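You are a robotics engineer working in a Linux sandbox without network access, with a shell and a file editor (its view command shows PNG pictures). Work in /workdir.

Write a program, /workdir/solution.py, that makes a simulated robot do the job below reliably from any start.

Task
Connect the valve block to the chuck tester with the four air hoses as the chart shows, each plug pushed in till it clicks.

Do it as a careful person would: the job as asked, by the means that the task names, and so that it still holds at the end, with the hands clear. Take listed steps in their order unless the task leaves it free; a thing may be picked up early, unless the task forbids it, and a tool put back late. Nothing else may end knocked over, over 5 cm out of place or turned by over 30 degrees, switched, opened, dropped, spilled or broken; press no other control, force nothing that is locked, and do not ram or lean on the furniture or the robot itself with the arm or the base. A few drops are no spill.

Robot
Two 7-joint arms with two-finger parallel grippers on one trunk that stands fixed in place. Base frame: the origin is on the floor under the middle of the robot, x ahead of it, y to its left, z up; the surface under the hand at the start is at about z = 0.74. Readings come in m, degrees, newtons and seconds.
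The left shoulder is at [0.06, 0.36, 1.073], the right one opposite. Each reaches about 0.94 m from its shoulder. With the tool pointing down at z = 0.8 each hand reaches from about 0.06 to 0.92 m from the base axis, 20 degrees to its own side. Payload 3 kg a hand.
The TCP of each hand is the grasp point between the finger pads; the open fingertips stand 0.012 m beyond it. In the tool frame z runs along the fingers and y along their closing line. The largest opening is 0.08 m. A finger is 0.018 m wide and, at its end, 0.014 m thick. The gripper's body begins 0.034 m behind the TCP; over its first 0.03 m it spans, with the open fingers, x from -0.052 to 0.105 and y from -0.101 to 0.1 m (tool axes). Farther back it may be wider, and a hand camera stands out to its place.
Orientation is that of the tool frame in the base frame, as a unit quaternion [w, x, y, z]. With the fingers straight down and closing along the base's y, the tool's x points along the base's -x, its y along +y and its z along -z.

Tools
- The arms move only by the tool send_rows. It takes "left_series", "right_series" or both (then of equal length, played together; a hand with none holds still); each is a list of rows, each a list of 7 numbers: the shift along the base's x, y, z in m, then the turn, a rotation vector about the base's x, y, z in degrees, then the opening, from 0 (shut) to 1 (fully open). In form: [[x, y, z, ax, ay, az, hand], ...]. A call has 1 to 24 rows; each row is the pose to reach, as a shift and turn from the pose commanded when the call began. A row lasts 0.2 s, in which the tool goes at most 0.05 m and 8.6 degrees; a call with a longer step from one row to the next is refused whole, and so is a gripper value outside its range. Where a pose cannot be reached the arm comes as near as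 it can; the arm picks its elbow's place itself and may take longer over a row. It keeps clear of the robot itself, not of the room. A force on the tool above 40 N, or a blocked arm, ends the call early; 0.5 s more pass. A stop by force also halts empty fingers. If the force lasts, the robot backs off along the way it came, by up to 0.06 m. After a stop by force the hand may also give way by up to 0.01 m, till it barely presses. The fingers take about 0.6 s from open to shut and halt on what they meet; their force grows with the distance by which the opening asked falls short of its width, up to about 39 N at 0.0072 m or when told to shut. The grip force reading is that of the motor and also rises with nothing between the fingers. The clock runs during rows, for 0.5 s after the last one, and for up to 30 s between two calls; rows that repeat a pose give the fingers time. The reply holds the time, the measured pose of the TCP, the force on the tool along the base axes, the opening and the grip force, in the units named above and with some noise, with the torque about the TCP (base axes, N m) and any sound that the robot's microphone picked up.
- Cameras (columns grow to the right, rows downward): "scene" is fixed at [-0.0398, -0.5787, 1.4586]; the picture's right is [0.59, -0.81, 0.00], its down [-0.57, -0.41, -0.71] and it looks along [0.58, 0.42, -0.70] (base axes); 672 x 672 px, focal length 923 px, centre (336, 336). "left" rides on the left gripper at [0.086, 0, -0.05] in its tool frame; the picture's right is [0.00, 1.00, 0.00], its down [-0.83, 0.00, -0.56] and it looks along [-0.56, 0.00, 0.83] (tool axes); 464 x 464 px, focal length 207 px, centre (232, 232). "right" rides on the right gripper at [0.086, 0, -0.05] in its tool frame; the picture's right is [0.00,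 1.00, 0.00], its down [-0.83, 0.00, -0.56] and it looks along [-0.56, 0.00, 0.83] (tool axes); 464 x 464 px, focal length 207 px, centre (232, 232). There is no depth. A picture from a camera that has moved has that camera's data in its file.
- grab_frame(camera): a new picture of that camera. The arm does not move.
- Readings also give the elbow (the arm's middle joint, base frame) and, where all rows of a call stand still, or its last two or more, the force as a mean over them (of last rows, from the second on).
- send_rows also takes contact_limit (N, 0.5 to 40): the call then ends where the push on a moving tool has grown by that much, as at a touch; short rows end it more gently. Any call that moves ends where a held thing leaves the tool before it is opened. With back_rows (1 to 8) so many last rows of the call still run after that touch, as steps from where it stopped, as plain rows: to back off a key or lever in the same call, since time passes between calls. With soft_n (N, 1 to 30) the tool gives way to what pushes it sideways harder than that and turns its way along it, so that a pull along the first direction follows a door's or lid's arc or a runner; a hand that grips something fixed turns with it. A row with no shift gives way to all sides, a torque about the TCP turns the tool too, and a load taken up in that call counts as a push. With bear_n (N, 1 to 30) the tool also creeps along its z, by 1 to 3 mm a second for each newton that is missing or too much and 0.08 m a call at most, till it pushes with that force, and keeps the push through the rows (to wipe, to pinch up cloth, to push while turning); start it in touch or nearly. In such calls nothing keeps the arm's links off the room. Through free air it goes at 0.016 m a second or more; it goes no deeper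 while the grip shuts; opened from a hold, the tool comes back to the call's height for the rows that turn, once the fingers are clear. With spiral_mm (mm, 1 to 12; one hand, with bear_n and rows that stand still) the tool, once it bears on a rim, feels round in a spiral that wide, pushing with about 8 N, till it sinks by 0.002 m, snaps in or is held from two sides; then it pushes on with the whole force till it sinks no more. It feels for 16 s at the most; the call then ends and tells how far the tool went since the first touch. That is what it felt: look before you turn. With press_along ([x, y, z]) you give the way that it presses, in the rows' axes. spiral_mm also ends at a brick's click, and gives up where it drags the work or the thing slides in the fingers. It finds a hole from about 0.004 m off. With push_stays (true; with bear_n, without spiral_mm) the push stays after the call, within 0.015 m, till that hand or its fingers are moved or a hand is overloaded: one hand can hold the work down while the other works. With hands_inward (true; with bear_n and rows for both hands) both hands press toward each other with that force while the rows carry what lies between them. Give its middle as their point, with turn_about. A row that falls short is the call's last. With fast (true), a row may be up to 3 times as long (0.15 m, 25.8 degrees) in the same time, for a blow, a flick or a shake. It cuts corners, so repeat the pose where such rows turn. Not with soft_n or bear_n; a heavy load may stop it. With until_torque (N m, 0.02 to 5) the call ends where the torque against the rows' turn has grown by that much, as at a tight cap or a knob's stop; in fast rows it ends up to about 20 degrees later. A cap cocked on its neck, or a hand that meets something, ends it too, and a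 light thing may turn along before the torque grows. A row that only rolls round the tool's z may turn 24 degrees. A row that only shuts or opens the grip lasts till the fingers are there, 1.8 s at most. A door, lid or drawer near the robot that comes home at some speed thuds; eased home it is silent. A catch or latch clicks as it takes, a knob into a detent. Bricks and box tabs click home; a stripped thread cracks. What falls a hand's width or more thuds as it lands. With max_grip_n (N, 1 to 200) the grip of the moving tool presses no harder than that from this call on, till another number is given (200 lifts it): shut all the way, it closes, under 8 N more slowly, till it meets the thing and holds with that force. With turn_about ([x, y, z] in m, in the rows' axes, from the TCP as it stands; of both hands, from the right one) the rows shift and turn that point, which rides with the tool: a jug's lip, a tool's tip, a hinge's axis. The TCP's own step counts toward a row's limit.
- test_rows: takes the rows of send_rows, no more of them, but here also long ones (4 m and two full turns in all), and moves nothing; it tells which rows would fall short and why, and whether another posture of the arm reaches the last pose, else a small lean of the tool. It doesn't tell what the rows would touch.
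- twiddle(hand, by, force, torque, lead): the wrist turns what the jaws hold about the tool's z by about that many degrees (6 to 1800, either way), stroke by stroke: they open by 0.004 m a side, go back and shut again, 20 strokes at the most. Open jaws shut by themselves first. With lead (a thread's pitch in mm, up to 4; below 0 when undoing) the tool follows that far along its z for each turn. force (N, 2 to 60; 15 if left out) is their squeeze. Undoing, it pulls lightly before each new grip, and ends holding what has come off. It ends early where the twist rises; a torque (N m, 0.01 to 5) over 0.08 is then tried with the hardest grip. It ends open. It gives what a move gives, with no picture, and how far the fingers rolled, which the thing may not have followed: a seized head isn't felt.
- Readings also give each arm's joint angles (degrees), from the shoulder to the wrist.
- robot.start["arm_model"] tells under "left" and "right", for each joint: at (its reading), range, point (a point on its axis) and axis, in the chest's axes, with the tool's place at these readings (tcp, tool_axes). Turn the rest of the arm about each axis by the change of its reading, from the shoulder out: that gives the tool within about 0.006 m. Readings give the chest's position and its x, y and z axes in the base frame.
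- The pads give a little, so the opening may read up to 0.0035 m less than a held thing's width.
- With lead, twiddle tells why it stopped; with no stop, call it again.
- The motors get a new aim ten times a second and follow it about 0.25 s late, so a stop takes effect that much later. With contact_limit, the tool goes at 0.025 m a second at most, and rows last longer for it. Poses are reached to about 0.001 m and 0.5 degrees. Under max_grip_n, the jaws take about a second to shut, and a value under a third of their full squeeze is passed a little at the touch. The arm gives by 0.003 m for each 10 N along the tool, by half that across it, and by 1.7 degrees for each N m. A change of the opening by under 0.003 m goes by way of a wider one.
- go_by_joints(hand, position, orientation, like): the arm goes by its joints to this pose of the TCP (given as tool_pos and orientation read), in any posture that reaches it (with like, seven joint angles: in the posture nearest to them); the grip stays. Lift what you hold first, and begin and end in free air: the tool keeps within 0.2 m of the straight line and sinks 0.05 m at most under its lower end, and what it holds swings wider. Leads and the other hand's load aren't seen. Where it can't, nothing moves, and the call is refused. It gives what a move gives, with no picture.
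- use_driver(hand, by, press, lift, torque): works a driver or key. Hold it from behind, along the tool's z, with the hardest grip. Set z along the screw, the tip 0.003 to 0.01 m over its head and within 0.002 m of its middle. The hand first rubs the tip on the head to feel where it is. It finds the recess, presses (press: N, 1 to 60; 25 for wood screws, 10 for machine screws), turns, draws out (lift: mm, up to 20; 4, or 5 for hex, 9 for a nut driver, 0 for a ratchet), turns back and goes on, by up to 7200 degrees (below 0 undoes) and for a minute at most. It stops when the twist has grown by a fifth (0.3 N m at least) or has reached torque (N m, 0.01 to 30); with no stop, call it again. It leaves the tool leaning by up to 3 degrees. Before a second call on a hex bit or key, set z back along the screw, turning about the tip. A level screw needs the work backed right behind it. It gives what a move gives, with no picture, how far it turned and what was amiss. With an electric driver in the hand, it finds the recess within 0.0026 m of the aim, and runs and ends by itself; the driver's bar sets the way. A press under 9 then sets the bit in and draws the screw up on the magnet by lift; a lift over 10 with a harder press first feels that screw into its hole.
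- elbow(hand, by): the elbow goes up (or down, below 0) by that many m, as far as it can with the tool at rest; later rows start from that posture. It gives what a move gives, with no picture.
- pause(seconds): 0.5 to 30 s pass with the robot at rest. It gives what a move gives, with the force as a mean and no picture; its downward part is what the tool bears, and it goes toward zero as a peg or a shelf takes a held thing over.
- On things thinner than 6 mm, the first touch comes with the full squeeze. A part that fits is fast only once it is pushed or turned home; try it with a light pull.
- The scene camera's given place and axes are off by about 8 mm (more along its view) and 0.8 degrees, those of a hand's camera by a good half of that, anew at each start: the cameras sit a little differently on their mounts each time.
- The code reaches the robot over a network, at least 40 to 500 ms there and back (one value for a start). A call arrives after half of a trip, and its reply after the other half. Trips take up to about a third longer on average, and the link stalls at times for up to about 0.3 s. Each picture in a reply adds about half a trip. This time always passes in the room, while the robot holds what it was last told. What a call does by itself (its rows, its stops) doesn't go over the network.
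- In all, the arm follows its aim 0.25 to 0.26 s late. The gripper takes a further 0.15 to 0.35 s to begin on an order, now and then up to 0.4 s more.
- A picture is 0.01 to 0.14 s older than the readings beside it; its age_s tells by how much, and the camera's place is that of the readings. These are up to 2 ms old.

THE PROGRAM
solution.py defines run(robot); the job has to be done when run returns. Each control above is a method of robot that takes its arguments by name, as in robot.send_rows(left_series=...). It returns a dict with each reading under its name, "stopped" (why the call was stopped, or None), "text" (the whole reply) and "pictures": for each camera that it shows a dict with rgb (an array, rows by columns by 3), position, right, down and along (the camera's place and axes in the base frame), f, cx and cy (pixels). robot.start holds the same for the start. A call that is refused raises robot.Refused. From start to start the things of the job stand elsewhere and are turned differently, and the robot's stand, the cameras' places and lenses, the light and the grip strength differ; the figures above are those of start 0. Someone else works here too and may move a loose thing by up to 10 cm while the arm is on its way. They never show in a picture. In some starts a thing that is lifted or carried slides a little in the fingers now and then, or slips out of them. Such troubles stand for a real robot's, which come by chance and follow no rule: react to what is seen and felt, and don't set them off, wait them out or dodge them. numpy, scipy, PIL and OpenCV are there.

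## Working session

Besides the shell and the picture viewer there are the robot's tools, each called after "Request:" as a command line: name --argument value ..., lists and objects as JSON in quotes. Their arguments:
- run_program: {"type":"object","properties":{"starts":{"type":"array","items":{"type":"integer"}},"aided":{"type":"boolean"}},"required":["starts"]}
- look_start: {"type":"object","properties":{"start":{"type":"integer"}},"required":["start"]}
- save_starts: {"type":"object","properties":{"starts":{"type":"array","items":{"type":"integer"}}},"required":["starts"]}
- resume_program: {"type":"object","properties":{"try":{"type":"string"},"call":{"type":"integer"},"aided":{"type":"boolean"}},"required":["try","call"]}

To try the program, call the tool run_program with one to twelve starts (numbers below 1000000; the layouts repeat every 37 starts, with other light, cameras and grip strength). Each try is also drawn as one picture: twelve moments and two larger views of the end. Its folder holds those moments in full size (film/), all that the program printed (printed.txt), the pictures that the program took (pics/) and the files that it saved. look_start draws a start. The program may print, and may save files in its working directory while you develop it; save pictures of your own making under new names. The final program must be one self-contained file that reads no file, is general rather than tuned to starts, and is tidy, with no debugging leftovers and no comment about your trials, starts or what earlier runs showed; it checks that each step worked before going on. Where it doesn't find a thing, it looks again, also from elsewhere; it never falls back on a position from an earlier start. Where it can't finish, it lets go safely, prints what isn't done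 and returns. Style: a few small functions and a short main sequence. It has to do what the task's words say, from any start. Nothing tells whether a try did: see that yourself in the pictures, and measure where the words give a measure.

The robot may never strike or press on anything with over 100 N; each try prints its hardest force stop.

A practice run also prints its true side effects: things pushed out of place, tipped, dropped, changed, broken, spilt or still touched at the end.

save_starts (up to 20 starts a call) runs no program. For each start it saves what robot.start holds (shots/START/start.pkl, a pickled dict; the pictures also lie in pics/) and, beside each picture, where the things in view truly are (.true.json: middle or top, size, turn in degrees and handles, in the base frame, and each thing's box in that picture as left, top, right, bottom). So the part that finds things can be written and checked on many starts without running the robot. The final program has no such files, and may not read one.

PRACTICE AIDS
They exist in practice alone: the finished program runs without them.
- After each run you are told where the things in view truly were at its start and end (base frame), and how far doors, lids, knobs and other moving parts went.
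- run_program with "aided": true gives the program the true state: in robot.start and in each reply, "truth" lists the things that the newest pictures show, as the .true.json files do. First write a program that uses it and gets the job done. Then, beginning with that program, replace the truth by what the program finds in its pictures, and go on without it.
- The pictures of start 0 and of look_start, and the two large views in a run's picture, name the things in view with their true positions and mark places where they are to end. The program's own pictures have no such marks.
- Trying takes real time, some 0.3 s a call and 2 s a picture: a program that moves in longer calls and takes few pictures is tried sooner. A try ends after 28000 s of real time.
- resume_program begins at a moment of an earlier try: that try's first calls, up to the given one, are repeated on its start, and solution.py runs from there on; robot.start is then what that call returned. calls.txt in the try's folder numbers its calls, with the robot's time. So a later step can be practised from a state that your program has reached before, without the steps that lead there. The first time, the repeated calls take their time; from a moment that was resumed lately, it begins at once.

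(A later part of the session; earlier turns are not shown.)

Request:
run_program --starts '[200,203,206,209,212,215,218,221,224,227,230,233]'

```text
start 200: the program ran to its end; ended at 600 s after 259 calls; force stops 0; side effects: none; picture: runs/032_start200/film.png
truly, at the start (base frame, m): red air hose middle [0.486, -0.116, 0.744]; red hose plug middle [0.544, 0.121, 0.748], turned -165.0 degrees; red hose plug middle [0.426, -0.353, 0.748], turned -163.0 degrees; blue air hose middle [0.336, -0.014, 0.744]; blue hose plug middle [0.34, 0.232, 0.748], turned -168.0 degrees; blue hose plug middle [0.332, -0.259, 0.748], turned -171.0 degrees; yellow air hose middle [0.489, -0.128, 0.745]; yellow hose plug middle [0.444, 0.114, 0.748], turned 169.0 degrees; yellow hose plug middle [0.527, -0.37, 0.748], turned 98.0 degrees; green air hose middle [0.404, -0.008, 0.744]; green hose plug middle [0.404, 0.238, 0.748], turned -168.0 degrees; green hose plug middle [0.404, -0.253, 0.748], turned -167.0 degrees; hose chart middle [0.744, -0.069, 0.873], turned -95.0 degrees; brass height sleeve middle [0.49, -0.56, 0.794], turned -90.0 degrees; round anvil middle [0.37, -0.56, 0.757], turned -90.0 degrees
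truly, at the end (base frame, m): red air hose middle [0.455, -0.042, 0.763]; red hose plug middle [0.56, 0.11, 0.785], turned 150.0 degrees; red hose plug middle [0.56, -0.19, 0.785], turned -73.0 degrees; blue air hose middle [0.453, -0.082, 0.774]; blue hose plug middle [0.56, 0.07, 0.785], turned -112.0 degrees; blue hose plug middle [0.56, -0.23, 0.785], turned -102.0 degrees; yellow air hose middle [0.435, -0.048, 0.763]; yellow hose plug middle [0.56, 0.03, 0.785], turned -96.0 degrees; yellow hose plug middle [0.56, -0.11, 0.785], turned 99.0 degrees; green air hose middle [0.435, -0.087, 0.766]; green hose plug middle [0.56, -0.01, 0.785], turned 123.0 degrees; green hose plug middle [0.56, -0.15, 0.785], turned 101.0 degrees; brass height sleeve middle [0.49, -0.56, 0.794], turned -90.0 degrees; round anvil middle [0.37, -0.56, 0.757], turned -90.0 degrees; anvil holder middle [0.37, -0.56, 0.747], turned -90.0 degrees; hose chart middle [0.744, -0.069, 0.873], turned -95.0 degrees
All eight plugs have clicked in and are seen home.
~yL J ~rL J ~rL J yR rR J rL-5 gR bR J yL+35 gL J bL

start 203: the program ran to its end; ended at 582 s after 255 calls; force stops 1, the hardest at 40 N; side effects: none; picture: runs/032_start203/film.png
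truly, at the start (base frame, m): red air hose middle [0.501, -0.14, 0.745]; red hose plug middle [0.469, 0.102, 0.748], turned 179.0 degrees; red hose plug middle [0.582, -0.369, 0.748], turned -62.0 degrees; blue air hose middle [0.357, -0.156, 0.744]; blue hose plug middle [0.342, 0.089, 0.748], turned -164.0 degrees; blue hose plug middle [0.371, -0.401, 0.748], turned -167.0 degrees; yellow air hose middle [0.54, -0.08, 0.744]; yellow hose plug middle [0.557, 0.163, 0.748], turned -174.0 degrees; yellow hose plug middle [0.51, -0.323, 0.748], turned 160.0 degrees; green air hose middle [0.417, -0.166, 0.744]; green hose plug middle [0.42, 0.08, 0.748], turned -168.0 degrees; green hose plug middle [0.414, -0.411, 0.748], turned -168.0 degrees
truly, at the end (base frame, m): red air hose middle [0.504, -0.091, 0.767]; red hose plug middle [0.61, 0.06, 0.785], turned 55.0 degrees; red hose plug middle [0.611, -0.24, 0.785], turned -120.0 degrees; blue air hose middle [0.503, -0.132, 0.774]; blue hose plug middle [0.61, 0.02, 0.785], turned -153.0 degrees; blue hose plug middle [0.611, -0.28, 0.785], turned 93.0 degrees; yellow air hose middle [0.486, -0.099, 0.762]; yellow hose plug middle [0.61, -0.02, 0.785], turned 83.0 degrees; yellow hose plug middle [0.611, -0.16, 0.785], turned 110.0 degrees; green air hose middle [0.484, -0.128, 0.766]; green hose plug middle [0.611, -0.06, 0.785], turned 74.0 degrees; green hose plug middle [0.611, -0.2, 0.785], turned -74.0 degrees; brass height sleeve middle [0.54, -0.61, 0.794], turned -90.0 degrees; round anvil middle [0.42, -0.61, 0.757], turned -90.0 degrees; anvil holder middle [0.42, -0.61, 0.747], turned -90.0 degrees
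All eight plugs have clicked in and are seen home.
~rR J yL rR F@89 rL yR rR+10 J gL gR+5 J bR J bL

start 206: the program ran to its end; ended at 790 s after 331 calls; force stops 0; side effects: none; picture: runs/032_start206/film.png
truly, at the start (base frame, m): red air hose middle [0.459, -0.105, 0.744]; red hose plug middle [0.435, 0.139, 0.748], turned -177.0 degrees; red hose plug middle [0.499, -0.347, 0.748], turned -166.0 degrees; blue air hose middle [0.304, 0.027, 0.744]; blue hose plug middle [0.332, 0.271, 0.748], turned -174.0 degrees; blue hose plug middle [0.275, -0.216, 0.748], turned -177.0 degrees; yellow air hose middle [0.532, 0.002, 0.744]; yellow hose plug middle [0.567, 0.244, 0.748], turned 172.0 degrees; yellow hose plug middle [0.533, -0.242, 0.748], turned -170.0 degrees; green air hose middle [0.456, -0.116, 0.749]; green hose plug middle [0.511, 0.123, 0.748], turned 167.0 degrees; green hose plug middle [0.438, -0.359, 0.748], turned 1.0 degrees; hose chart middle [0.757, -0.131, 0.873], turned -108.0 degrees; brass height sleeve middle [0.49, -0.51, 0.794], turned -90.0 degrees
truly, at the end (base frame, m): red air hose middle [0.458, 0.01, 0.763]; red hose plug middle [0.559, 0.16, 0.785], turned 78.0 degrees; red hose plug middle [0.56, -0.139, 0.785], turned 162.0 degrees; blue air hose middle [0.456, -0.036, 0.763]; blue hose plug middle [0.56, 0.12, 0.785], turned -88.0 degrees; blue hose plug middle [0.56, -0.18, 0.785], turned -156.0 degrees; yellow air hose middle [0.436, 0.0, 0.762]; yellow hose plug middle [0.56, 0.08, 0.785], turned 85.0 degrees; yellow hose plug middle [0.56, -0.06, 0.785], turned 93.0 degrees; green air hose middle [0.434, -0.039, 0.767]; green hose plug middle [0.56, 0.04, 0.785], turned -51.0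 degrees; green hose plug middle [0.56, -0.1, 0.785], turned 91.0 degrees; brass height sleeve middle [0.49, -0.51, 0.794], turned -90.0 degrees; round anvil middle [0.37, -0.51, 0.757], turned -90.0 degrees; anvil holder middle [0.37, -0.51, 0.747], turned -90.0 degrees; hose chart middle [0.757, -0.131, 0.873], turned -108.0 degrees
All eight plugs have clicked in and are seen home.
~gL J ~yR ~yL J ~yL bR yL yR rR+5 J gR rL gL !connect@240 gL-25 !pick_up@262 ^gL bL J gL

start 209: the program ran to its end; ended at 541 s after 261 calls; force stops 0; side effects: none; picture: runs/032_start209/film.png
truly, at the start (base frame, m): red air hose middle [0.544, -0.138, 0.744]; red hose plug middle [0.541, 0.108, 0.748], turned -166.0 degrees; red hose plug middle [0.546, -0.383, 0.748], turned -163.0 degrees; blue air hose middle [0.321, -0.161, 0.744]; blue hose plug middle [0.311, 0.084, 0.748], turned -165.0 degrees; blue hose plug middle [0.33, -0.406, 0.748], turned -168.0 degrees; yellow air hose middle [0.441, -0.137, 0.744]; yellow hose plug middle [0.445, 0.108, 0.748], turned -162.0 degrees; yellow hose plug middle [0.436, -0.383, 0.748], turned -163.0 degrees; green air hose middle [0.368, -0.17, 0.744]; green hose plug middle [0.361, 0.076, 0.748], turned -166.0 degrees; green hose plug middle [0.374, -0.415, 0.748], turned -166.0 degrees; brass height sleeve middle [0.49, -0.61, 0.794], turned -90.0 degrees; hose chart middle [0.785, -0.148, 0.873], turned -97.0 degrees; round anvil middle [0.37, -0.61, 0.757], turned -90.0 degrees; anvil holder middle [0.37, -0.61, 0.747], turned -90.0 degrees
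truly, at the end (base frame, m): red air hose middle [0.455, -0.093, 0.763]; red hose plug middle [0.56, 0.06, 0.785], turned 54.0 degrees; red hose plug middle [0.561, -0.24, 0.785], turned 116.0 degrees; blue air hose middle [0.455, -0.129, 0.764]; blue hose plug middle [0.56, 0.02, 0.785], turned -89.0 degrees; blue hose plug middle [0.561, -0.28, 0.785], turned -91.0 degrees; yellow air hose middle [0.434, -0.095, 0.765]; yellow hose plug middle [0.56, -0.02, 0.785], turned -83.0 degrees; yellow hose plug middle [0.561, -0.16, 0.785], turned 100.0 degrees; green air hose middle [0.434, -0.134, 0.766]; green hose plug middle [0.56, -0.06, 0.785], turned 51.0 degrees; green hose plug middle [0.56, -0.2, 0.785], turned 92.0 degrees; brass height sleeve middle [0.49, -0.61, 0.794], turned -90.0 degrees; round anvil middle [0.37, -0.61, 0.757], turned -90.0 degrees; anvil holder middle [0.37, -0.61, 0.747], turned -90.0 degrees; hose chart middle [0.785, -0.148, 0.873], turned -97.0 degrees
All eight plugs have clicked in and are seen home.
~rL J ~rR gL bL (22:15,-1) bR yL+40 rL J rR+15 J yR J gR !check_hold@234 gR

start 212: the program ran to its end; ended at 612 s after 262 calls; force stops 0; side effects: none; picture: runs/032_start212/film.png
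truly, at the start (base frame, m): red air hose middle [0.579, -0.063, 0.748]; red hose plug middle [0.535, 0.176, 0.748], turned -159.0 degrees; red hose plug middle [0.569, -0.307, 0.748], turned -11.0 degrees; blue air hose middle [0.426, -0.084, 0.744]; blue hose plug middle [0.429, 0.161, 0.748], turned -168.0 degrees; blue hose plug middle [0.423, -0.33, 0.748], turned -171.0 degrees; yellow air hose middle [0.619, 0.004, 0.744]; yellow hose plug middle [0.583, 0.247, 0.748], turned -152.0 degrees; yellow hose plug middle [0.654, -0.239, 0.748], turned -153.0 degrees; green air hose middle [0.533, -0.013, 0.744]; green hose plug middle [0.471, 0.225, 0.748], turned -172.0 degrees; green hose plug middle [0.623, -0.239, 0.748], turned -179.0 degrees; brass height sleeve middle [0.59, -0.51, 0.794], turned -90.0 degrees; hose chart middle [0.909, -0.064, 0.873], turned -92.0 degrees; round anvil middle [0.47, -0.51, 0.757], turned -90.0 degrees; anvil holder middle [0.47, -0.51, 0.747], turned -90.0 degrees
truly, at the end (base frame, m): red air hose middle [0.555, 0.007, 0.763]; red hose plug middle [0.66, 0.16, 0.785], turned -88.0 degrees; red hose plug middle [0.66, -0.14, 0.785], turned -102.0 degrees; blue air hose middle [0.553, -0.032, 0.771]; blue hose plug middle [0.66, 0.12, 0.785], turned -92.0 degrees; blue hose plug middle [0.661, -0.18, 0.785], turned -91.0 degrees; yellow air hose middle [0.535, 0.004, 0.763]; yellow hose plug middle [0.66, 0.08, 0.785], turned 31.0 degrees; yellow hose plug middle [0.66, -0.06, 0.785], turned -123.0 degrees; green air hose middle [0.534, -0.035, 0.77]; green hose plug middle [0.66, 0.04, 0.785], turned -91.0 degrees; green hose plug middle [0.66, -0.1, 0.785], turned -106.0 degrees; brass height sleeve middle [0.59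, -0.51, 0.794], turned -90.0 degrees; round anvil middle [0.47, -0.51, 0.757], turned -90.0 degrees; anvil holder middle [0.47, -0.51, 0.747], turned -90.0 degrees
All eight plugs have clicked in and are seen home.
~gR J ~rL ~yR J ~yL J yL-10 yR rR rL gR gL bR bL

start 215: the program ran to its end; ended at 600 s after 280 calls; force stops 0; side effects: none; picture: runs/032_start215/film.png
truly, at the start (base frame, m): red air hose middle [0.553, -0.132, 0.744]; red hose plug middle [0.538, 0.113, 0.748], turned -163.0 degrees; red hose plug middle [0.567, -0.377, 0.748], turned -160.0 degrees; blue air hose middle [0.337, -0.143, 0.744]; blue hose plug middle [0.328, 0.102, 0.748], turned -165.0 degrees; blue hose plug middle [0.346, -0.389, 0.748], turned -168.0 degrees; yellow air hose middle [0.487, -0.038, 0.744]; yellow hose plug middle [0.505, 0.207, 0.748], turned -165.0 degrees; yellow hose plug middle [0.47, -0.283, 0.748], turned -166.0 degrees; green air hose middle [0.376, -0.006, 0.744]; green hose plug middle [0.389, 0.24, 0.748], turned -171.0 degrees; green hose plug middle [0.362, -0.251, 0.748], turned -171.0 degrees; brass height sleeve middle [0.49, -0.56, 0.794], turned -90.0 degrees; hose chart middle [0.795, -0.078, 0.873], turned -85.0 degrees; round anvil middle [0.37, -0.56, 0.757], turned -90.0 degrees; anvil holder middle [0.37, -0.56, 0.747], turned -90.0 degrees
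truly, at the end (base frame, m): red air hose middle [0.455, -0.042, 0.764]; red hose plug middle [0.56, 0.11, 0.785], turned 56.0 degrees; red hose plug middle [0.56, -0.19, 0.785], turned -98.0 degrees; blue air hose middle [0.453, -0.082, 0.771]; blue hose plug middle [0.56, 0.07, 0.785], turned 141.0 degrees; blue hose plug middle [0.56, -0.23, 0.785], turned 84.0 degrees; yellow air hose middle [0.435, -0.046, 0.762]; yellow hose plug middle [0.56, 0.03, 0.785], turned 18.0 degrees; yellow hose plug middle [0.56, -0.11, 0.785], turned -123.0 degrees; green air hose middle [0.433, -0.084, 0.771]; green hose plug middle [0.56, -0.01, 0.785], turned 36.0 degrees; green hose plug middle [0.56, -0.15, 0.785], turned -72.0 degrees; brass height sleeve middle [0.49, -0.56, 0.794], turned -90.0 degrees; round anvil middle [0.37, -0.56, 0.757], turned -90.0 degrees; anvil holder middle [0.37, -0.56, 0.747], turned -90.0 degrees
All eight plugs have clicked in and are seen home.
~yL J ~yR ~rL J ~rR J ~rL J rR rL yR J yL gL J gR+30 J bR bL

start 218: the program ran to its end; ended at 527 s after 260 calls; force stops 0; side effects: none; picture: runs/032_start218/film.png
truly, at the start (base frame, m): red air hose middle [0.535, -0.153, 0.744]; red hose plug middle [0.548, 0.092, 0.748], turned 172.0 degrees; red hose plug middle [0.522, -0.398, 0.748], turned 98.0 degrees; blue air hose middle [0.336, -0.166, 0.744]; blue hose plug middle [0.288, 0.075, 0.748], turned -159.0 degrees; blue hose plug middle [0.383, -0.407, 0.748], turned 165.0 degrees; yellow air hose middle [0.477, -0.08, 0.744]; yellow hose plug middle [0.502, 0.165, 0.748], turned 174.0 degrees; yellow hose plug middle [0.451, -0.324, 0.748], turned 85.0 degrees; green air hose middle [0.392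, -0.113, 0.745]; green hose plug middle [0.34, 0.123, 0.748], turned -178.0 degrees; green hose plug middle [0.513, -0.32, 0.751], turned -34.0 degrees; hose chart middle [0.818, -0.135, 0.873], turned -89.0 degrees; brass height sleeve middle [0.49, -0.56, 0.794], turned -90.0 degrees
truly, at the end (base frame, m): red air hose middle [0.456, -0.044, 0.762]; red hose plug middle [0.56, 0.11, 0.785], turned -90.0 degrees; red hose plug middle [0.561, -0.19, 0.785], turned -98.0 degrees; blue air hose middle [0.453, -0.081, 0.773]; blue hose plug middle [0.56, 0.07, 0.785], turned -109.0 degrees; blue hose plug middle [0.561, -0.23, 0.785], turned -81.0 degrees; yellow air hose middle [0.434, -0.044, 0.765]; yellow hose plug middle [0.56, 0.03, 0.785], turned 89.0 degrees; yellow hose plug middle [0.561, -0.11, 0.785], turned -74.0 degrees; green air hose middle [0.435, -0.083, 0.762]; green hose plug middle [0.56, -0.01, 0.785], turned -87.0 degrees; green hose plug middle [0.56, -0.15, 0.785], turned -90.0 degrees; brass height sleeve middle [0.49, -0.56, 0.794], turned -90.0 degrees; round anvil middle [0.37, -0.56, 0.757], turned -90.0 degrees; anvil holder middle [0.37, -0.56, 0.747], turned -90.0 degrees
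All eight plugs have clicked in and are seen home.
~yL J ~gR ~rL J rR J rL yL gL J gR+15 (22:17,0) yR-30 J bR J bL

start 221: the program ran to its end; ended at 515 s after 260 calls; force stops 0; side effects: none; picture: runs/032_start221/film.png
truly, at the start (base frame, m): red air hose middle [0.508, -0.047, 0.747]; red hose plug middle [0.415, 0.177, 0.748], turned -147.0 degrees; red hose plug middle [0.554, -0.287, 0.748], turned 4.0 degrees; blue air hose middle [0.297, -0.016, 0.744]; blue hose plug middle [0.293, 0.229, 0.748], turned -166.0 degrees; blue hose plug middle [0.3, -0.262, 0.748], turned -169.0 degrees; yellow air hose middle [0.489, -0.078, 0.744]; yellow hose plug middle [0.529, 0.163, 0.748], turned 130.0 degrees; yellow hose plug middle [0.445, -0.319, 0.748], turned 166.0 degrees; green air hose middle [0.35, -0.113, 0.744]; green hose plug middle [0.375, 0.131, 0.748], turned -174.0 degrees; green hose plug middle [0.325, -0.358, 0.748], turned -174.0 degrees; hose chart middle [0.801, -0.108, 0.873], turned -84.0 degrees
truly, at the end (base frame, m): red air hose middle [0.455, -0.042, 0.767]; red hose plug middle [0.56, 0.11, 0.785], turned 89.0 degrees; red hose plug middle [0.56, -0.19, 0.785], turned 90.0 degrees; blue air hose middle [0.453, -0.082, 0.774]; blue hose plug middle [0.56, 0.07, 0.785], turned 69.0 degrees; blue hose plug middle [0.56, -0.23, 0.785], turned -135.0 degrees; yellow air hose middle [0.436, -0.04, 0.762]; yellow hose plug middle [0.56, 0.03, 0.785], turned -3.0 degrees; yellow hose plug middle [0.56, -0.11, 0.785], turned 101.0 degrees; green air hose middle [0.434, -0.08, 0.766]; green hose plug middle [0.56, -0.01, 0.785], turned -91.0 degrees; green hose plug middle [0.56, -0.15, 0.785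], turned 130.0 degrees; brass height sleeve middle [0.49, -0.56, 0.794], turned -90.0 degrees; round anvil middle [0.37, -0.56, 0.757], turned -90.0 degrees; anvil holder middle [0.37, -0.56, 0.747], turned -90.0 degrees; hose chart middle [0.801, -0.108, 0.873], turned -84.0 degrees
All eight plugs have clicked in and are seen home.
~yL J ~rR J ~rR J rR+60 J yR yL rL+20 J gR bR J gL bL

start 224: the program ran to its end; ended at 550 s after 261 calls; force stops 0; side effects: none; picture: runs/032_start224/film.png
truly, at the start (base frame, m): red air hose middle [0.472, -0.094, 0.745]; red hose plug middle [0.415, 0.144, 0.748], turned -174.0 degrees; red hose plug middle [0.537, -0.331, 0.748], turned -2.0 degrees; blue air hose middle [0.317, -0.096, 0.744]; blue hose plug middle [0.33, -0.341, 0.748], turned -167.0 degrees; yellow air hose middle [0.491, -0.114, 0.744]; yellow hose plug middle [0.52, 0.128, 0.748], turned -169.0 degrees; yellow hose plug middle [0.455, -0.356, 0.748], turned 176.0 degrees; green air hose middle [0.343, -0.013, 0.744]; green hose plug middle [0.344, 0.233, 0.748], turned -169.0 degrees; green hose plug middle [0.34, -0.258, 0.748], turned -168.0 degrees; hose chart middle [0.794, -0.123, 0.873], turned -88.0 degrees; brass height sleeve middle [0.49, -0.56, 0.794], turned -90.0 degrees
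truly, at the end (base frame, m): red air hose middle [0.454, -0.043, 0.766]; red hose plug middle [0.56, 0.11, 0.785], turned -87.0 degrees; red hose plug middle [0.561, -0.19, 0.785], turned -92.0 degrees; blue air hose middle [0.454, -0.082, 0.77]; blue hose plug middle [0.56, 0.07, 0.785], turned 97.0 degrees; blue hose plug middle [0.561, -0.23, 0.785], turned -96.0 degrees; yellow air hose middle [0.435, -0.043, 0.762]; yellow hose plug middle [0.56, 0.03, 0.785], turned -84.0 degrees; yellow hose plug middle [0.561, -0.11, 0.785], turned -170.0 degrees; green air hose middle [0.434, -0.089, 0.77]; green hose plug middle [0.56, -0.01, 0.785], turned 146.0 degrees; green hose plug middle [0.561, -0.15, 0.785], turned -27.0 degrees; brass height sleeve middle [0.49, -0.56, 0.794], turned -90.0 degrees; round anvil middle [0.37, -0.56, 0.757], turned -90.0 degrees; anvil holder middle [0.37, -0.56, 0.747], turned -90.0 degrees; hose chart middle [0.794, -0.123, 0.873], turned -88.0 degrees
All eight plugs have clicked in and are seen home.
~yL J ~rR J yR+25 yL !check_hold@101 yL rR J bR bL gR J gL+15 J rL

start 227: the program ran to its end; ended at 612 s after 280 calls; force stops 0; side effects: none; picture: runs/032_start227/film.png
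truly, at the start (base frame, m): red air hose middle [0.517, -0.207, 0.745]; red hose plug middle [0.603, 0.016, 0.748], turned -128.0 degrees; red hose plug middle [0.512, -0.448, 0.748], turned 161.0 degrees; blue air hose middle [0.384, -0.15, 0.745]; blue hose plug middle [0.419, 0.091, 0.748], turned -110.0 degrees; blue hose plug middle [0.383, -0.396, 0.748], turned 86.0 degrees; yellow air hose middle [0.577, -0.186, 0.744]; yellow hose plug middle [0.522, 0.053, 0.748], turned -138.0 degrees; yellow hose plug middle [0.632, -0.425, 0.748], turned -144.0 degrees; green air hose middle [0.396, -0.082, 0.744]; green hose plug middle [0.432, -0.325, 0.748], turned -170.0 degrees; hose chart middle [0.798, -0.192, 0.873], turned -90.0 degrees; brass height sleeve middle [0.54, -0.61, 0.794], turned -90.0 degrees
truly, at the end (base frame, m): red air hose middle [0.503, -0.092, 0.765]; red hose plug middle [0.61, 0.06, 0.785], turned -80.0 degrees; red hose plug middle [0.61, -0.239, 0.785], turned -94.0 degrees; blue air hose middle [0.505, -0.133, 0.766]; blue hose plug middle [0.61, 0.02, 0.785], turned -93.0 degrees; blue hose plug middle [0.611, -0.28, 0.785], turned -172.0 degrees; yellow air hose middle [0.486, -0.097, 0.762]; yellow hose plug middle [0.61, -0.02, 0.785], turned -82.0 degrees; yellow hose plug middle [0.611, -0.16, 0.785], turned -129.0 degrees; green air hose middle [0.497, -0.105, 0.766]; green hose plug middle [0.61, -0.059, 0.785], turned -93.0 degrees; green hose plug middle [0.61, -0.2, 0.785], turned 155.0 degrees; brass height sleeve middle [0.54, -0.61, 0.794], turned -90.0 degrees; round anvil middle [0.42, -0.61, 0.757], turned -90.0 degrees; anvil holder middle [0.42, -0.61, 0.747], turned -90.0 degrees; hose chart middle [0.798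, -0.192, 0.873], turned -90.0 degrees
All eight plugs have clicked in and are seen home.
~yL ~rL ~yR J gR bR J rL+50 (22:28,-4) (30:2,-5) !push_in@139 rL (22:15,2) yR yL rR J gL bL

start 230: the program ran to its end; ended at 562 s after 247 calls; force stops 0; side effects: none; picture: runs/032_start230/film.png
truly, at the start (base frame, m): red air hose middle [0.425, -0.126, 0.744]; red hose plug middle [0.426, 0.119, 0.748], turned -167.0 degrees; red hose plug middle [0.423, -0.372, 0.748], turned -164.0 degrees; blue air hose middle [0.305, -0.006, 0.744]; blue hose plug middle [0.316, 0.239, 0.748], turned -170.0 degrees; blue hose plug middle [0.294, -0.251, 0.748], turned -173.0 degrees; yellow air hose middle [0.549, -0.153, 0.744]; yellow hose plug middle [0.5, 0.087, 0.748], turned -149.0 degrees; yellow hose plug middle [0.598, -0.394, 0.748], turned -150.0 degrees; green air hose middle [0.372, -0.124, 0.744]; green hose plug middle [0.374, 0.122, 0.748], turned -168.0 degrees; green hose plug middle [0.368, -0.369, 0.748], turned -168.0 degrees; hose chart middle [0.758, -0.128, 0.873], turned -97.0 degrees
truly, at the end (base frame, m): red air hose middle [0.455, -0.041, 0.764]; red hose plug middle [0.56, 0.11, 0.785], turned -30.0 degrees; red hose plug middle [0.56, -0.19, 0.785], turned -106.0 degrees; blue air hose middle [0.455, -0.083, 0.765]; blue hose plug middle [0.56, 0.07, 0.785], turned -95.0 degrees; blue hose plug middle [0.561, -0.23, 0.785], turned 122.0 degrees; yellow air hose middle [0.435, -0.045, 0.763]; yellow hose plug middle [0.56, 0.03, 0.785], turned -55.0 degrees; yellow hose plug middle [0.56, -0.11, 0.785], turned 82.0 degrees; green air hose middle [0.434, -0.087, 0.767]; green hose plug middle [0.56, -0.01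, 0.785], turned -98.0 degrees; green hose plug middle [0.56, -0.15, 0.785], turned -17.0 degrees; brass height sleeve middle [0.49, -0.56, 0.794], turned -90.0 degrees; round anvil middle [0.37, -0.56, 0.757], turned -90.0 degrees; anvil holder middle [0.37, -0.56, 0.747], turned -90.0 degrees; hose chart middle [0.758, -0.128, 0.873], turned -97.0 degrees
All eight plugs have clicked in and are seen home.
~yL ~yR J bR J yL-30 yR rL+45 rR J gR J bL gL J

start 233: the program ran to its end; ended at 1236 s after 611 calls; force stops 0; side effects: at blue hose b on the floor; picture: runs/032_start233/film.png
truly, at the start (base frame, m): red air hose middle [0.462, -0.077, 0.746]; red hose plug middle [0.397, 0.15, 0.749], turned -57.0 degrees; red hose plug middle [0.457, -0.319, 0.748], turned -121.0 degrees; blue air hose middle [0.306, 0.057, 0.744]; blue hose plug middle [0.332, 0.301, 0.748], turned -173.0 degrees; blue hose plug middle [0.281, -0.187, 0.748], turned -176.0 degrees; yellow air hose middle [0.495, 0.086, 0.746]; yellow hose plug middle [0.506, 0.33, 0.748], turned -20.0 degrees; yellow hose plug middle [0.533, -0.15, 0.749], turned -69.0 degrees; green air hose middle [0.454, 0.016, 0.744]; green hose plug middle [0.485, 0.259, 0.748], turned 169.0 degrees; green hose plug middle [0.409, -0.226, 0.748], turned 167.0 degrees; hose chart middle [0.773, 0.026, 0.873], turned -99.0 degrees
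truly, at the end (base frame, m): red air hose middle [0.454, 0.065, 0.77]; red hose plug middle [0.558, 0.21, 0.784], turned -88.0 degrees; red hose plug middle [0.56, -0.09, 0.785], turned -168.0 degrees; blue air hose middle [0.224, 0.089, 0.044]; yellow air hose middle [0.435, 0.059, 0.766]; yellow hose plug middle [0.56, 0.13, 0.785], turned -90.0 degrees; yellow hose plug middle [0.56, -0.01, 0.785], turned -90.0 degrees; green air hose middle [0.434, 0.013, 0.768]; green hose plug middle [0.56, 0.09, 0.785], turned -87.0 degrees; green hose plug middle [0.56, -0.05, 0.785], turned 110.0 degrees; brass height sleeve middle [0.49, -0.46, 0.794], turned -90.0 degrees; round anvil middle [0.37, -0.46, 0.757], turned -90.0 degrees; anvil holder middle [0.37, -0.46, 0.747], turned -90.0 degrees; hose chart middle [0.773, 0.026, 0.873], turned -99.0 degrees
Not plugged in: blue in 2, blue in OPEN.
~gL J ~yR J rR yR yL rL+5 (22:11,2) (30:2,2) ^bL ~bL ^bL !draw_out@201 ~bL J J ^bR !draw_out@242 ^bR !draw_out@264 ^bR !draw_out@286 gR bL-5 !connect@357 bL-10 (22:12,2) (30:1,2) (30:3,-1) (30:-5,-6) !push_in@407 ^bL !draw_out@443 bL (22:11,7) (22:1,3) (22:6,4) (30:1,1) !push_in@488 bL+5 (22:10,5) (22:2,8) (30:23,14) !push_in@538 gL J
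```

```bash
cd /workdir && cat dev/mm.py dev/multi.py | head -80; grep -vE "^   #|effort|gap" runs/032_start233/log.txt | cut -c1-200 | head -120
```

```text
import sys; sys.path.insert(0,'dev')
exec(open('dev/show.py').read().split("if __name__")[0])
ims=[]
for a in sys.argv[1:]:
    d,lo,hi=(a.split(':')+['0','9999'])[:3]; L=[e for e in load('runs/'+d) if int(lo)<=e['n']<=int(hi) and e['tag']=='overlook']
    P=[]; last=-99
    for x,y in zip(L,L[1:]):
        if x['arm']=='left' and y['n']==x['n']+1: P+=[x,y]
    ims+=maps(P,0.002)
geo.sheet(ims,'v/a.png',cols=4 if len(ims)>12 else 3)
import sys; sys.argv_=sys.argv[1:]; sys.path.insert(0,'dev')
import importlib.util
exec(open('dev/show.py').read().split("if __name__")[0])
ims=[]
for a in sys.argv_:
    d,lo,hi=a.split(':'); L=[e for e in load('runs/'+d) if int(lo)<=e['n']<=int(hi)]
    for e in L:
        if e['tag']=='pick_up':
            im=e['pic']['rgb'][100:380,92:372].copy(); cv2.putText(im,f"{d[9:]} {e['info'].get('colour')}@{e['n']}",(3,14),0,.5,(255,255,255)); ims.append(im)
geo.sheet(ims,'v/a.png',cols=6)
measure_block @6 left 
measure_block @25 right 
overlook @44  
    rL[-170, 105]h121s0.92 rR[-113, -356]h265s0.93 bL[-238, 258]h83s0.96 bR[-288, -223]h263s0.95 yL[-64, 287]h84s0.90 yR[-38, -186]h290s0.87 gL[-87, 215]h85s0.95 gR[-160, -261]h257s0.94
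rake @46 left green [-86.6, 215.0] h85 s0.95
overlook @56  
    rL[-168, 114]h115s0.91 rR[-114, -350]h261s0.93 bL[-238, 258]h83s0.95 bR[-288, -223]h263s0.94 yL[-171, 285]h99s0.94 yR[-45, -180]h287s0.86 gL[-170, 210]h108s0.96 gR[-160, -261]h257s0.94
rake @58 right yellow [-45.1, -180.4] h287 s0.86
overlook @68  
    rL[-171, 126]h98s0.94 rR[-117, -351]h282s0.93 bL[-238, 257]h83s0.96 bR[-288, -223]h263s0.95 yL[-178, 284]h108s0.94 yR[-161, -189]h261s0.90 gL[-169, 213]h103s0.96 gR[-163, -265]h272s0.91
connect @70 right red [-116.8, -350.9] h282 s0.93
pick_up @70 right red [-116.8, -350.9] h282 s0.93
   landing 0.0 0
   held [2.5, -0.0, 10.3]
carry @79 right 
push_in @82 right 
overlook @89  
    rL[-188, 249]h104s0.95 bL[-238, 257]h83s0.96 bR[-288, -223]h263s0.95 yL[-165, 310]h105s0.94 yR[-244, -151]h241s0.94 gL[-160, 238]h90s0.93 gR[-173, -238]h280s0.94
connect @91 right yellow [-244.3, -150.5] h241 s0.94
pick_up @91 right yellow [-244.3, -150.5] h241 s0.94
   landing 0.0 0
   held [2.9, -0.0, 8.9]
carry @100 right 
push_in @103 right 
overlook @110  
    rL[-187, 253]h95s0.95 bL[-238, 258]h84s0.96 bR[-288, -222]h263s0.95 yL[-143, 351]h87s0.96 gL[-161, 240]h82s0.96 gR[-173, -238]h280s0.93
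connect @112 left yellow [-143.0, 351.4] h87 s0.96
pick_up @112 left yellow [-143.0, 351.4] h87 s0.96
   landing 0.0 0
   held [2.4, -0.0, 9.2]
carry @121 left 
push_in @124 left 
overlook @131  
    rL[-238, 174]h86s0.98 bL[-238, 258]h82s0.96 bR[-288, -222]h263s0.94 gL[-174, 228]h63s0.95 gR[-172, -239]h282s0.93
connect @133 left red [-237.6, 174.4] h86 s0.98
pick_up @133 left red [-237.6, 174.4] h86 s0.98
   landing 0.16 5
   held [1.9, -0.0, 10.1]
carry @143 left 
push_in @146 left 
overlook @156  
    bL[-17, 221]h170s0.85 bR[-281, -95]h249s0.92 gL[-174, 228]h63s0.95 gR[-172, -239]h283s0.94
draw_out @158 left blue [-17.0, 221.0] h170 s0.85
lay_aside @163 left 
overlook @172  
    bL[-28, 181]h185s0.81 bR[-309, -94]h239s0.95 gL[-174, 228]h63s0.95 gR[-172, -239]h282s0.93
rake @174 left blue [-27.6, 180.6] h185 s0.81
overlook @194  
    bL[-84, 191]h165s0.90 bR[-323, -115]h255s0.95 gL[-174, 228]h63s0.94 gR[-172, -239]h282s0.93
draw_out @196 left blue [-84.0, 191.0] h165 s0.90
!! draw_out: the fingers did not get the hose
overlook @205  
    bL[-83, 189]h165s0.90 bR[-323, -115]h255s0.93 gL[-174, 228]h63s0.94 gR[-172, -239]h282s0.93
rake @207 left blue [-83.3, 189.5] h165 s0.90
overlook @220  
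    bL[-201, 93]h137s0.88 gL[-178, 229]h65s0.94 gR[-172, -239]h283s0.93 bR[-330, 68]h0.0s0.00
draw_out @242 right blue [-330.0, 68.0] h0.0 s0.00
!! draw_out: no part of the blue hose lies free
overlook @244  
    bL[-201, 93]h138s0.88 gL[-178, 229]h66s0.93 gR[-173, -239]h283s0.93 bR[-330, 64]h0.0s0.00
draw_out @264 right blue [-330.0, 64.0] h0.0 s0.00
!! draw_out: no part of the blue hose lies free
overlook @266  
    bL[-200, 93]h137s0.88 gL[-178, 229]h66s0.93 gR[-172, -239]h283s0.92 bR[-330, 68]h0.0s0.00
draw_out @286 right blue [-330.0, 68.0] h0.0 s0.00
!! draw_out: no part of the blue hose lies free
overlook @288  
    bL[-200, 93]h137s0.88 gL[-178, 229]h65s0.94 gR[-173, -240]h283s0.92 bR[-330, 64]h0.0s0.00
connect @308 right green [-172.6, -239.5] h283 s0.92
pick_up @308 right green [-172.6, -239.5] h283 s0.92
   landing 0.0 0
   held [3.5, -0.0, 9.0]
carry @317 right 
push_in @320 right 
overlook @327  
    bL[-204, 93]h143s0.90 gL[-190, 256]h68s0.95 bR[-330, 64]h0.0s0.00
connect @347 left blue [-204.0, 92.8] h143 s0.90
pick_up @347 left blue [-204.0, 92.8] h143 s0.90
   landing 0.19 -5
   held [1.3, -0.0, 14.7]
!! connect: the fingers have only the top of the plug
lay_aside @357 left 
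overlook @367  
    bL[-193, 200]h118s0.94 gL[-199, 253]h73s0.84 bR[-330, 160]h0.0s0.00
connect @387 left blue [-193.2, 200.4] h118 s0.94
pick_up @387 left blue [-193.2, 200.4] h118 s0.94
   landing 0.05 -10
   held [3.5, -0.0, 10.5]
carry @397 left 
push_in @400 left 
!! push_in: the plug did not click in
!! connect: the plug did not click in
lay_aside @407 left 
overlook @417  
    bL[-234, 218]h47s0.93 gL[-238, 254]h88s0.83 bR[-330, 204]h0.0s0.00
draw_out @437 left blue [-234.0, 218.0] h47 s0.93
!! draw_out: the fingers did not get the hose
overlook @449  
    bL[-234, 212]h44s0.93 gL[-238, 254]h88s0.90 bR[-330, 204]h0.0s0.00
connect @469 left blue [-234.0, 211.6] h44 s0.93
pick_up @469 left blue [-234.0, 211.6] h44 s0.93
   landing 0.02 0
   held [-1.2, 0.0, 9.8]
carry @478 left 
push_in @481 left 
!! push_in: the plug did not click in
!! connect: the plug did not click in
lay_aside @488 left 
overlook @500  
    bL[-237, 206]h43s0.92 gL[-236, 254]h86s0.90 bR[-330, 192]h0.0s0.00
connect @520 left blue [-237.3, 205.7] h43 s0.92
pick_up @520 left blue [-237.3, 205.7] h43 s0.92
   landing 0.03 5
   held [0.0, 0.0, 10.5]
carry @530 left 
push_in @533 left 
!! push_in: the plug did not click in
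!! connect: the plug did not click in
lay_aside @538 left 
overlook @550  
```

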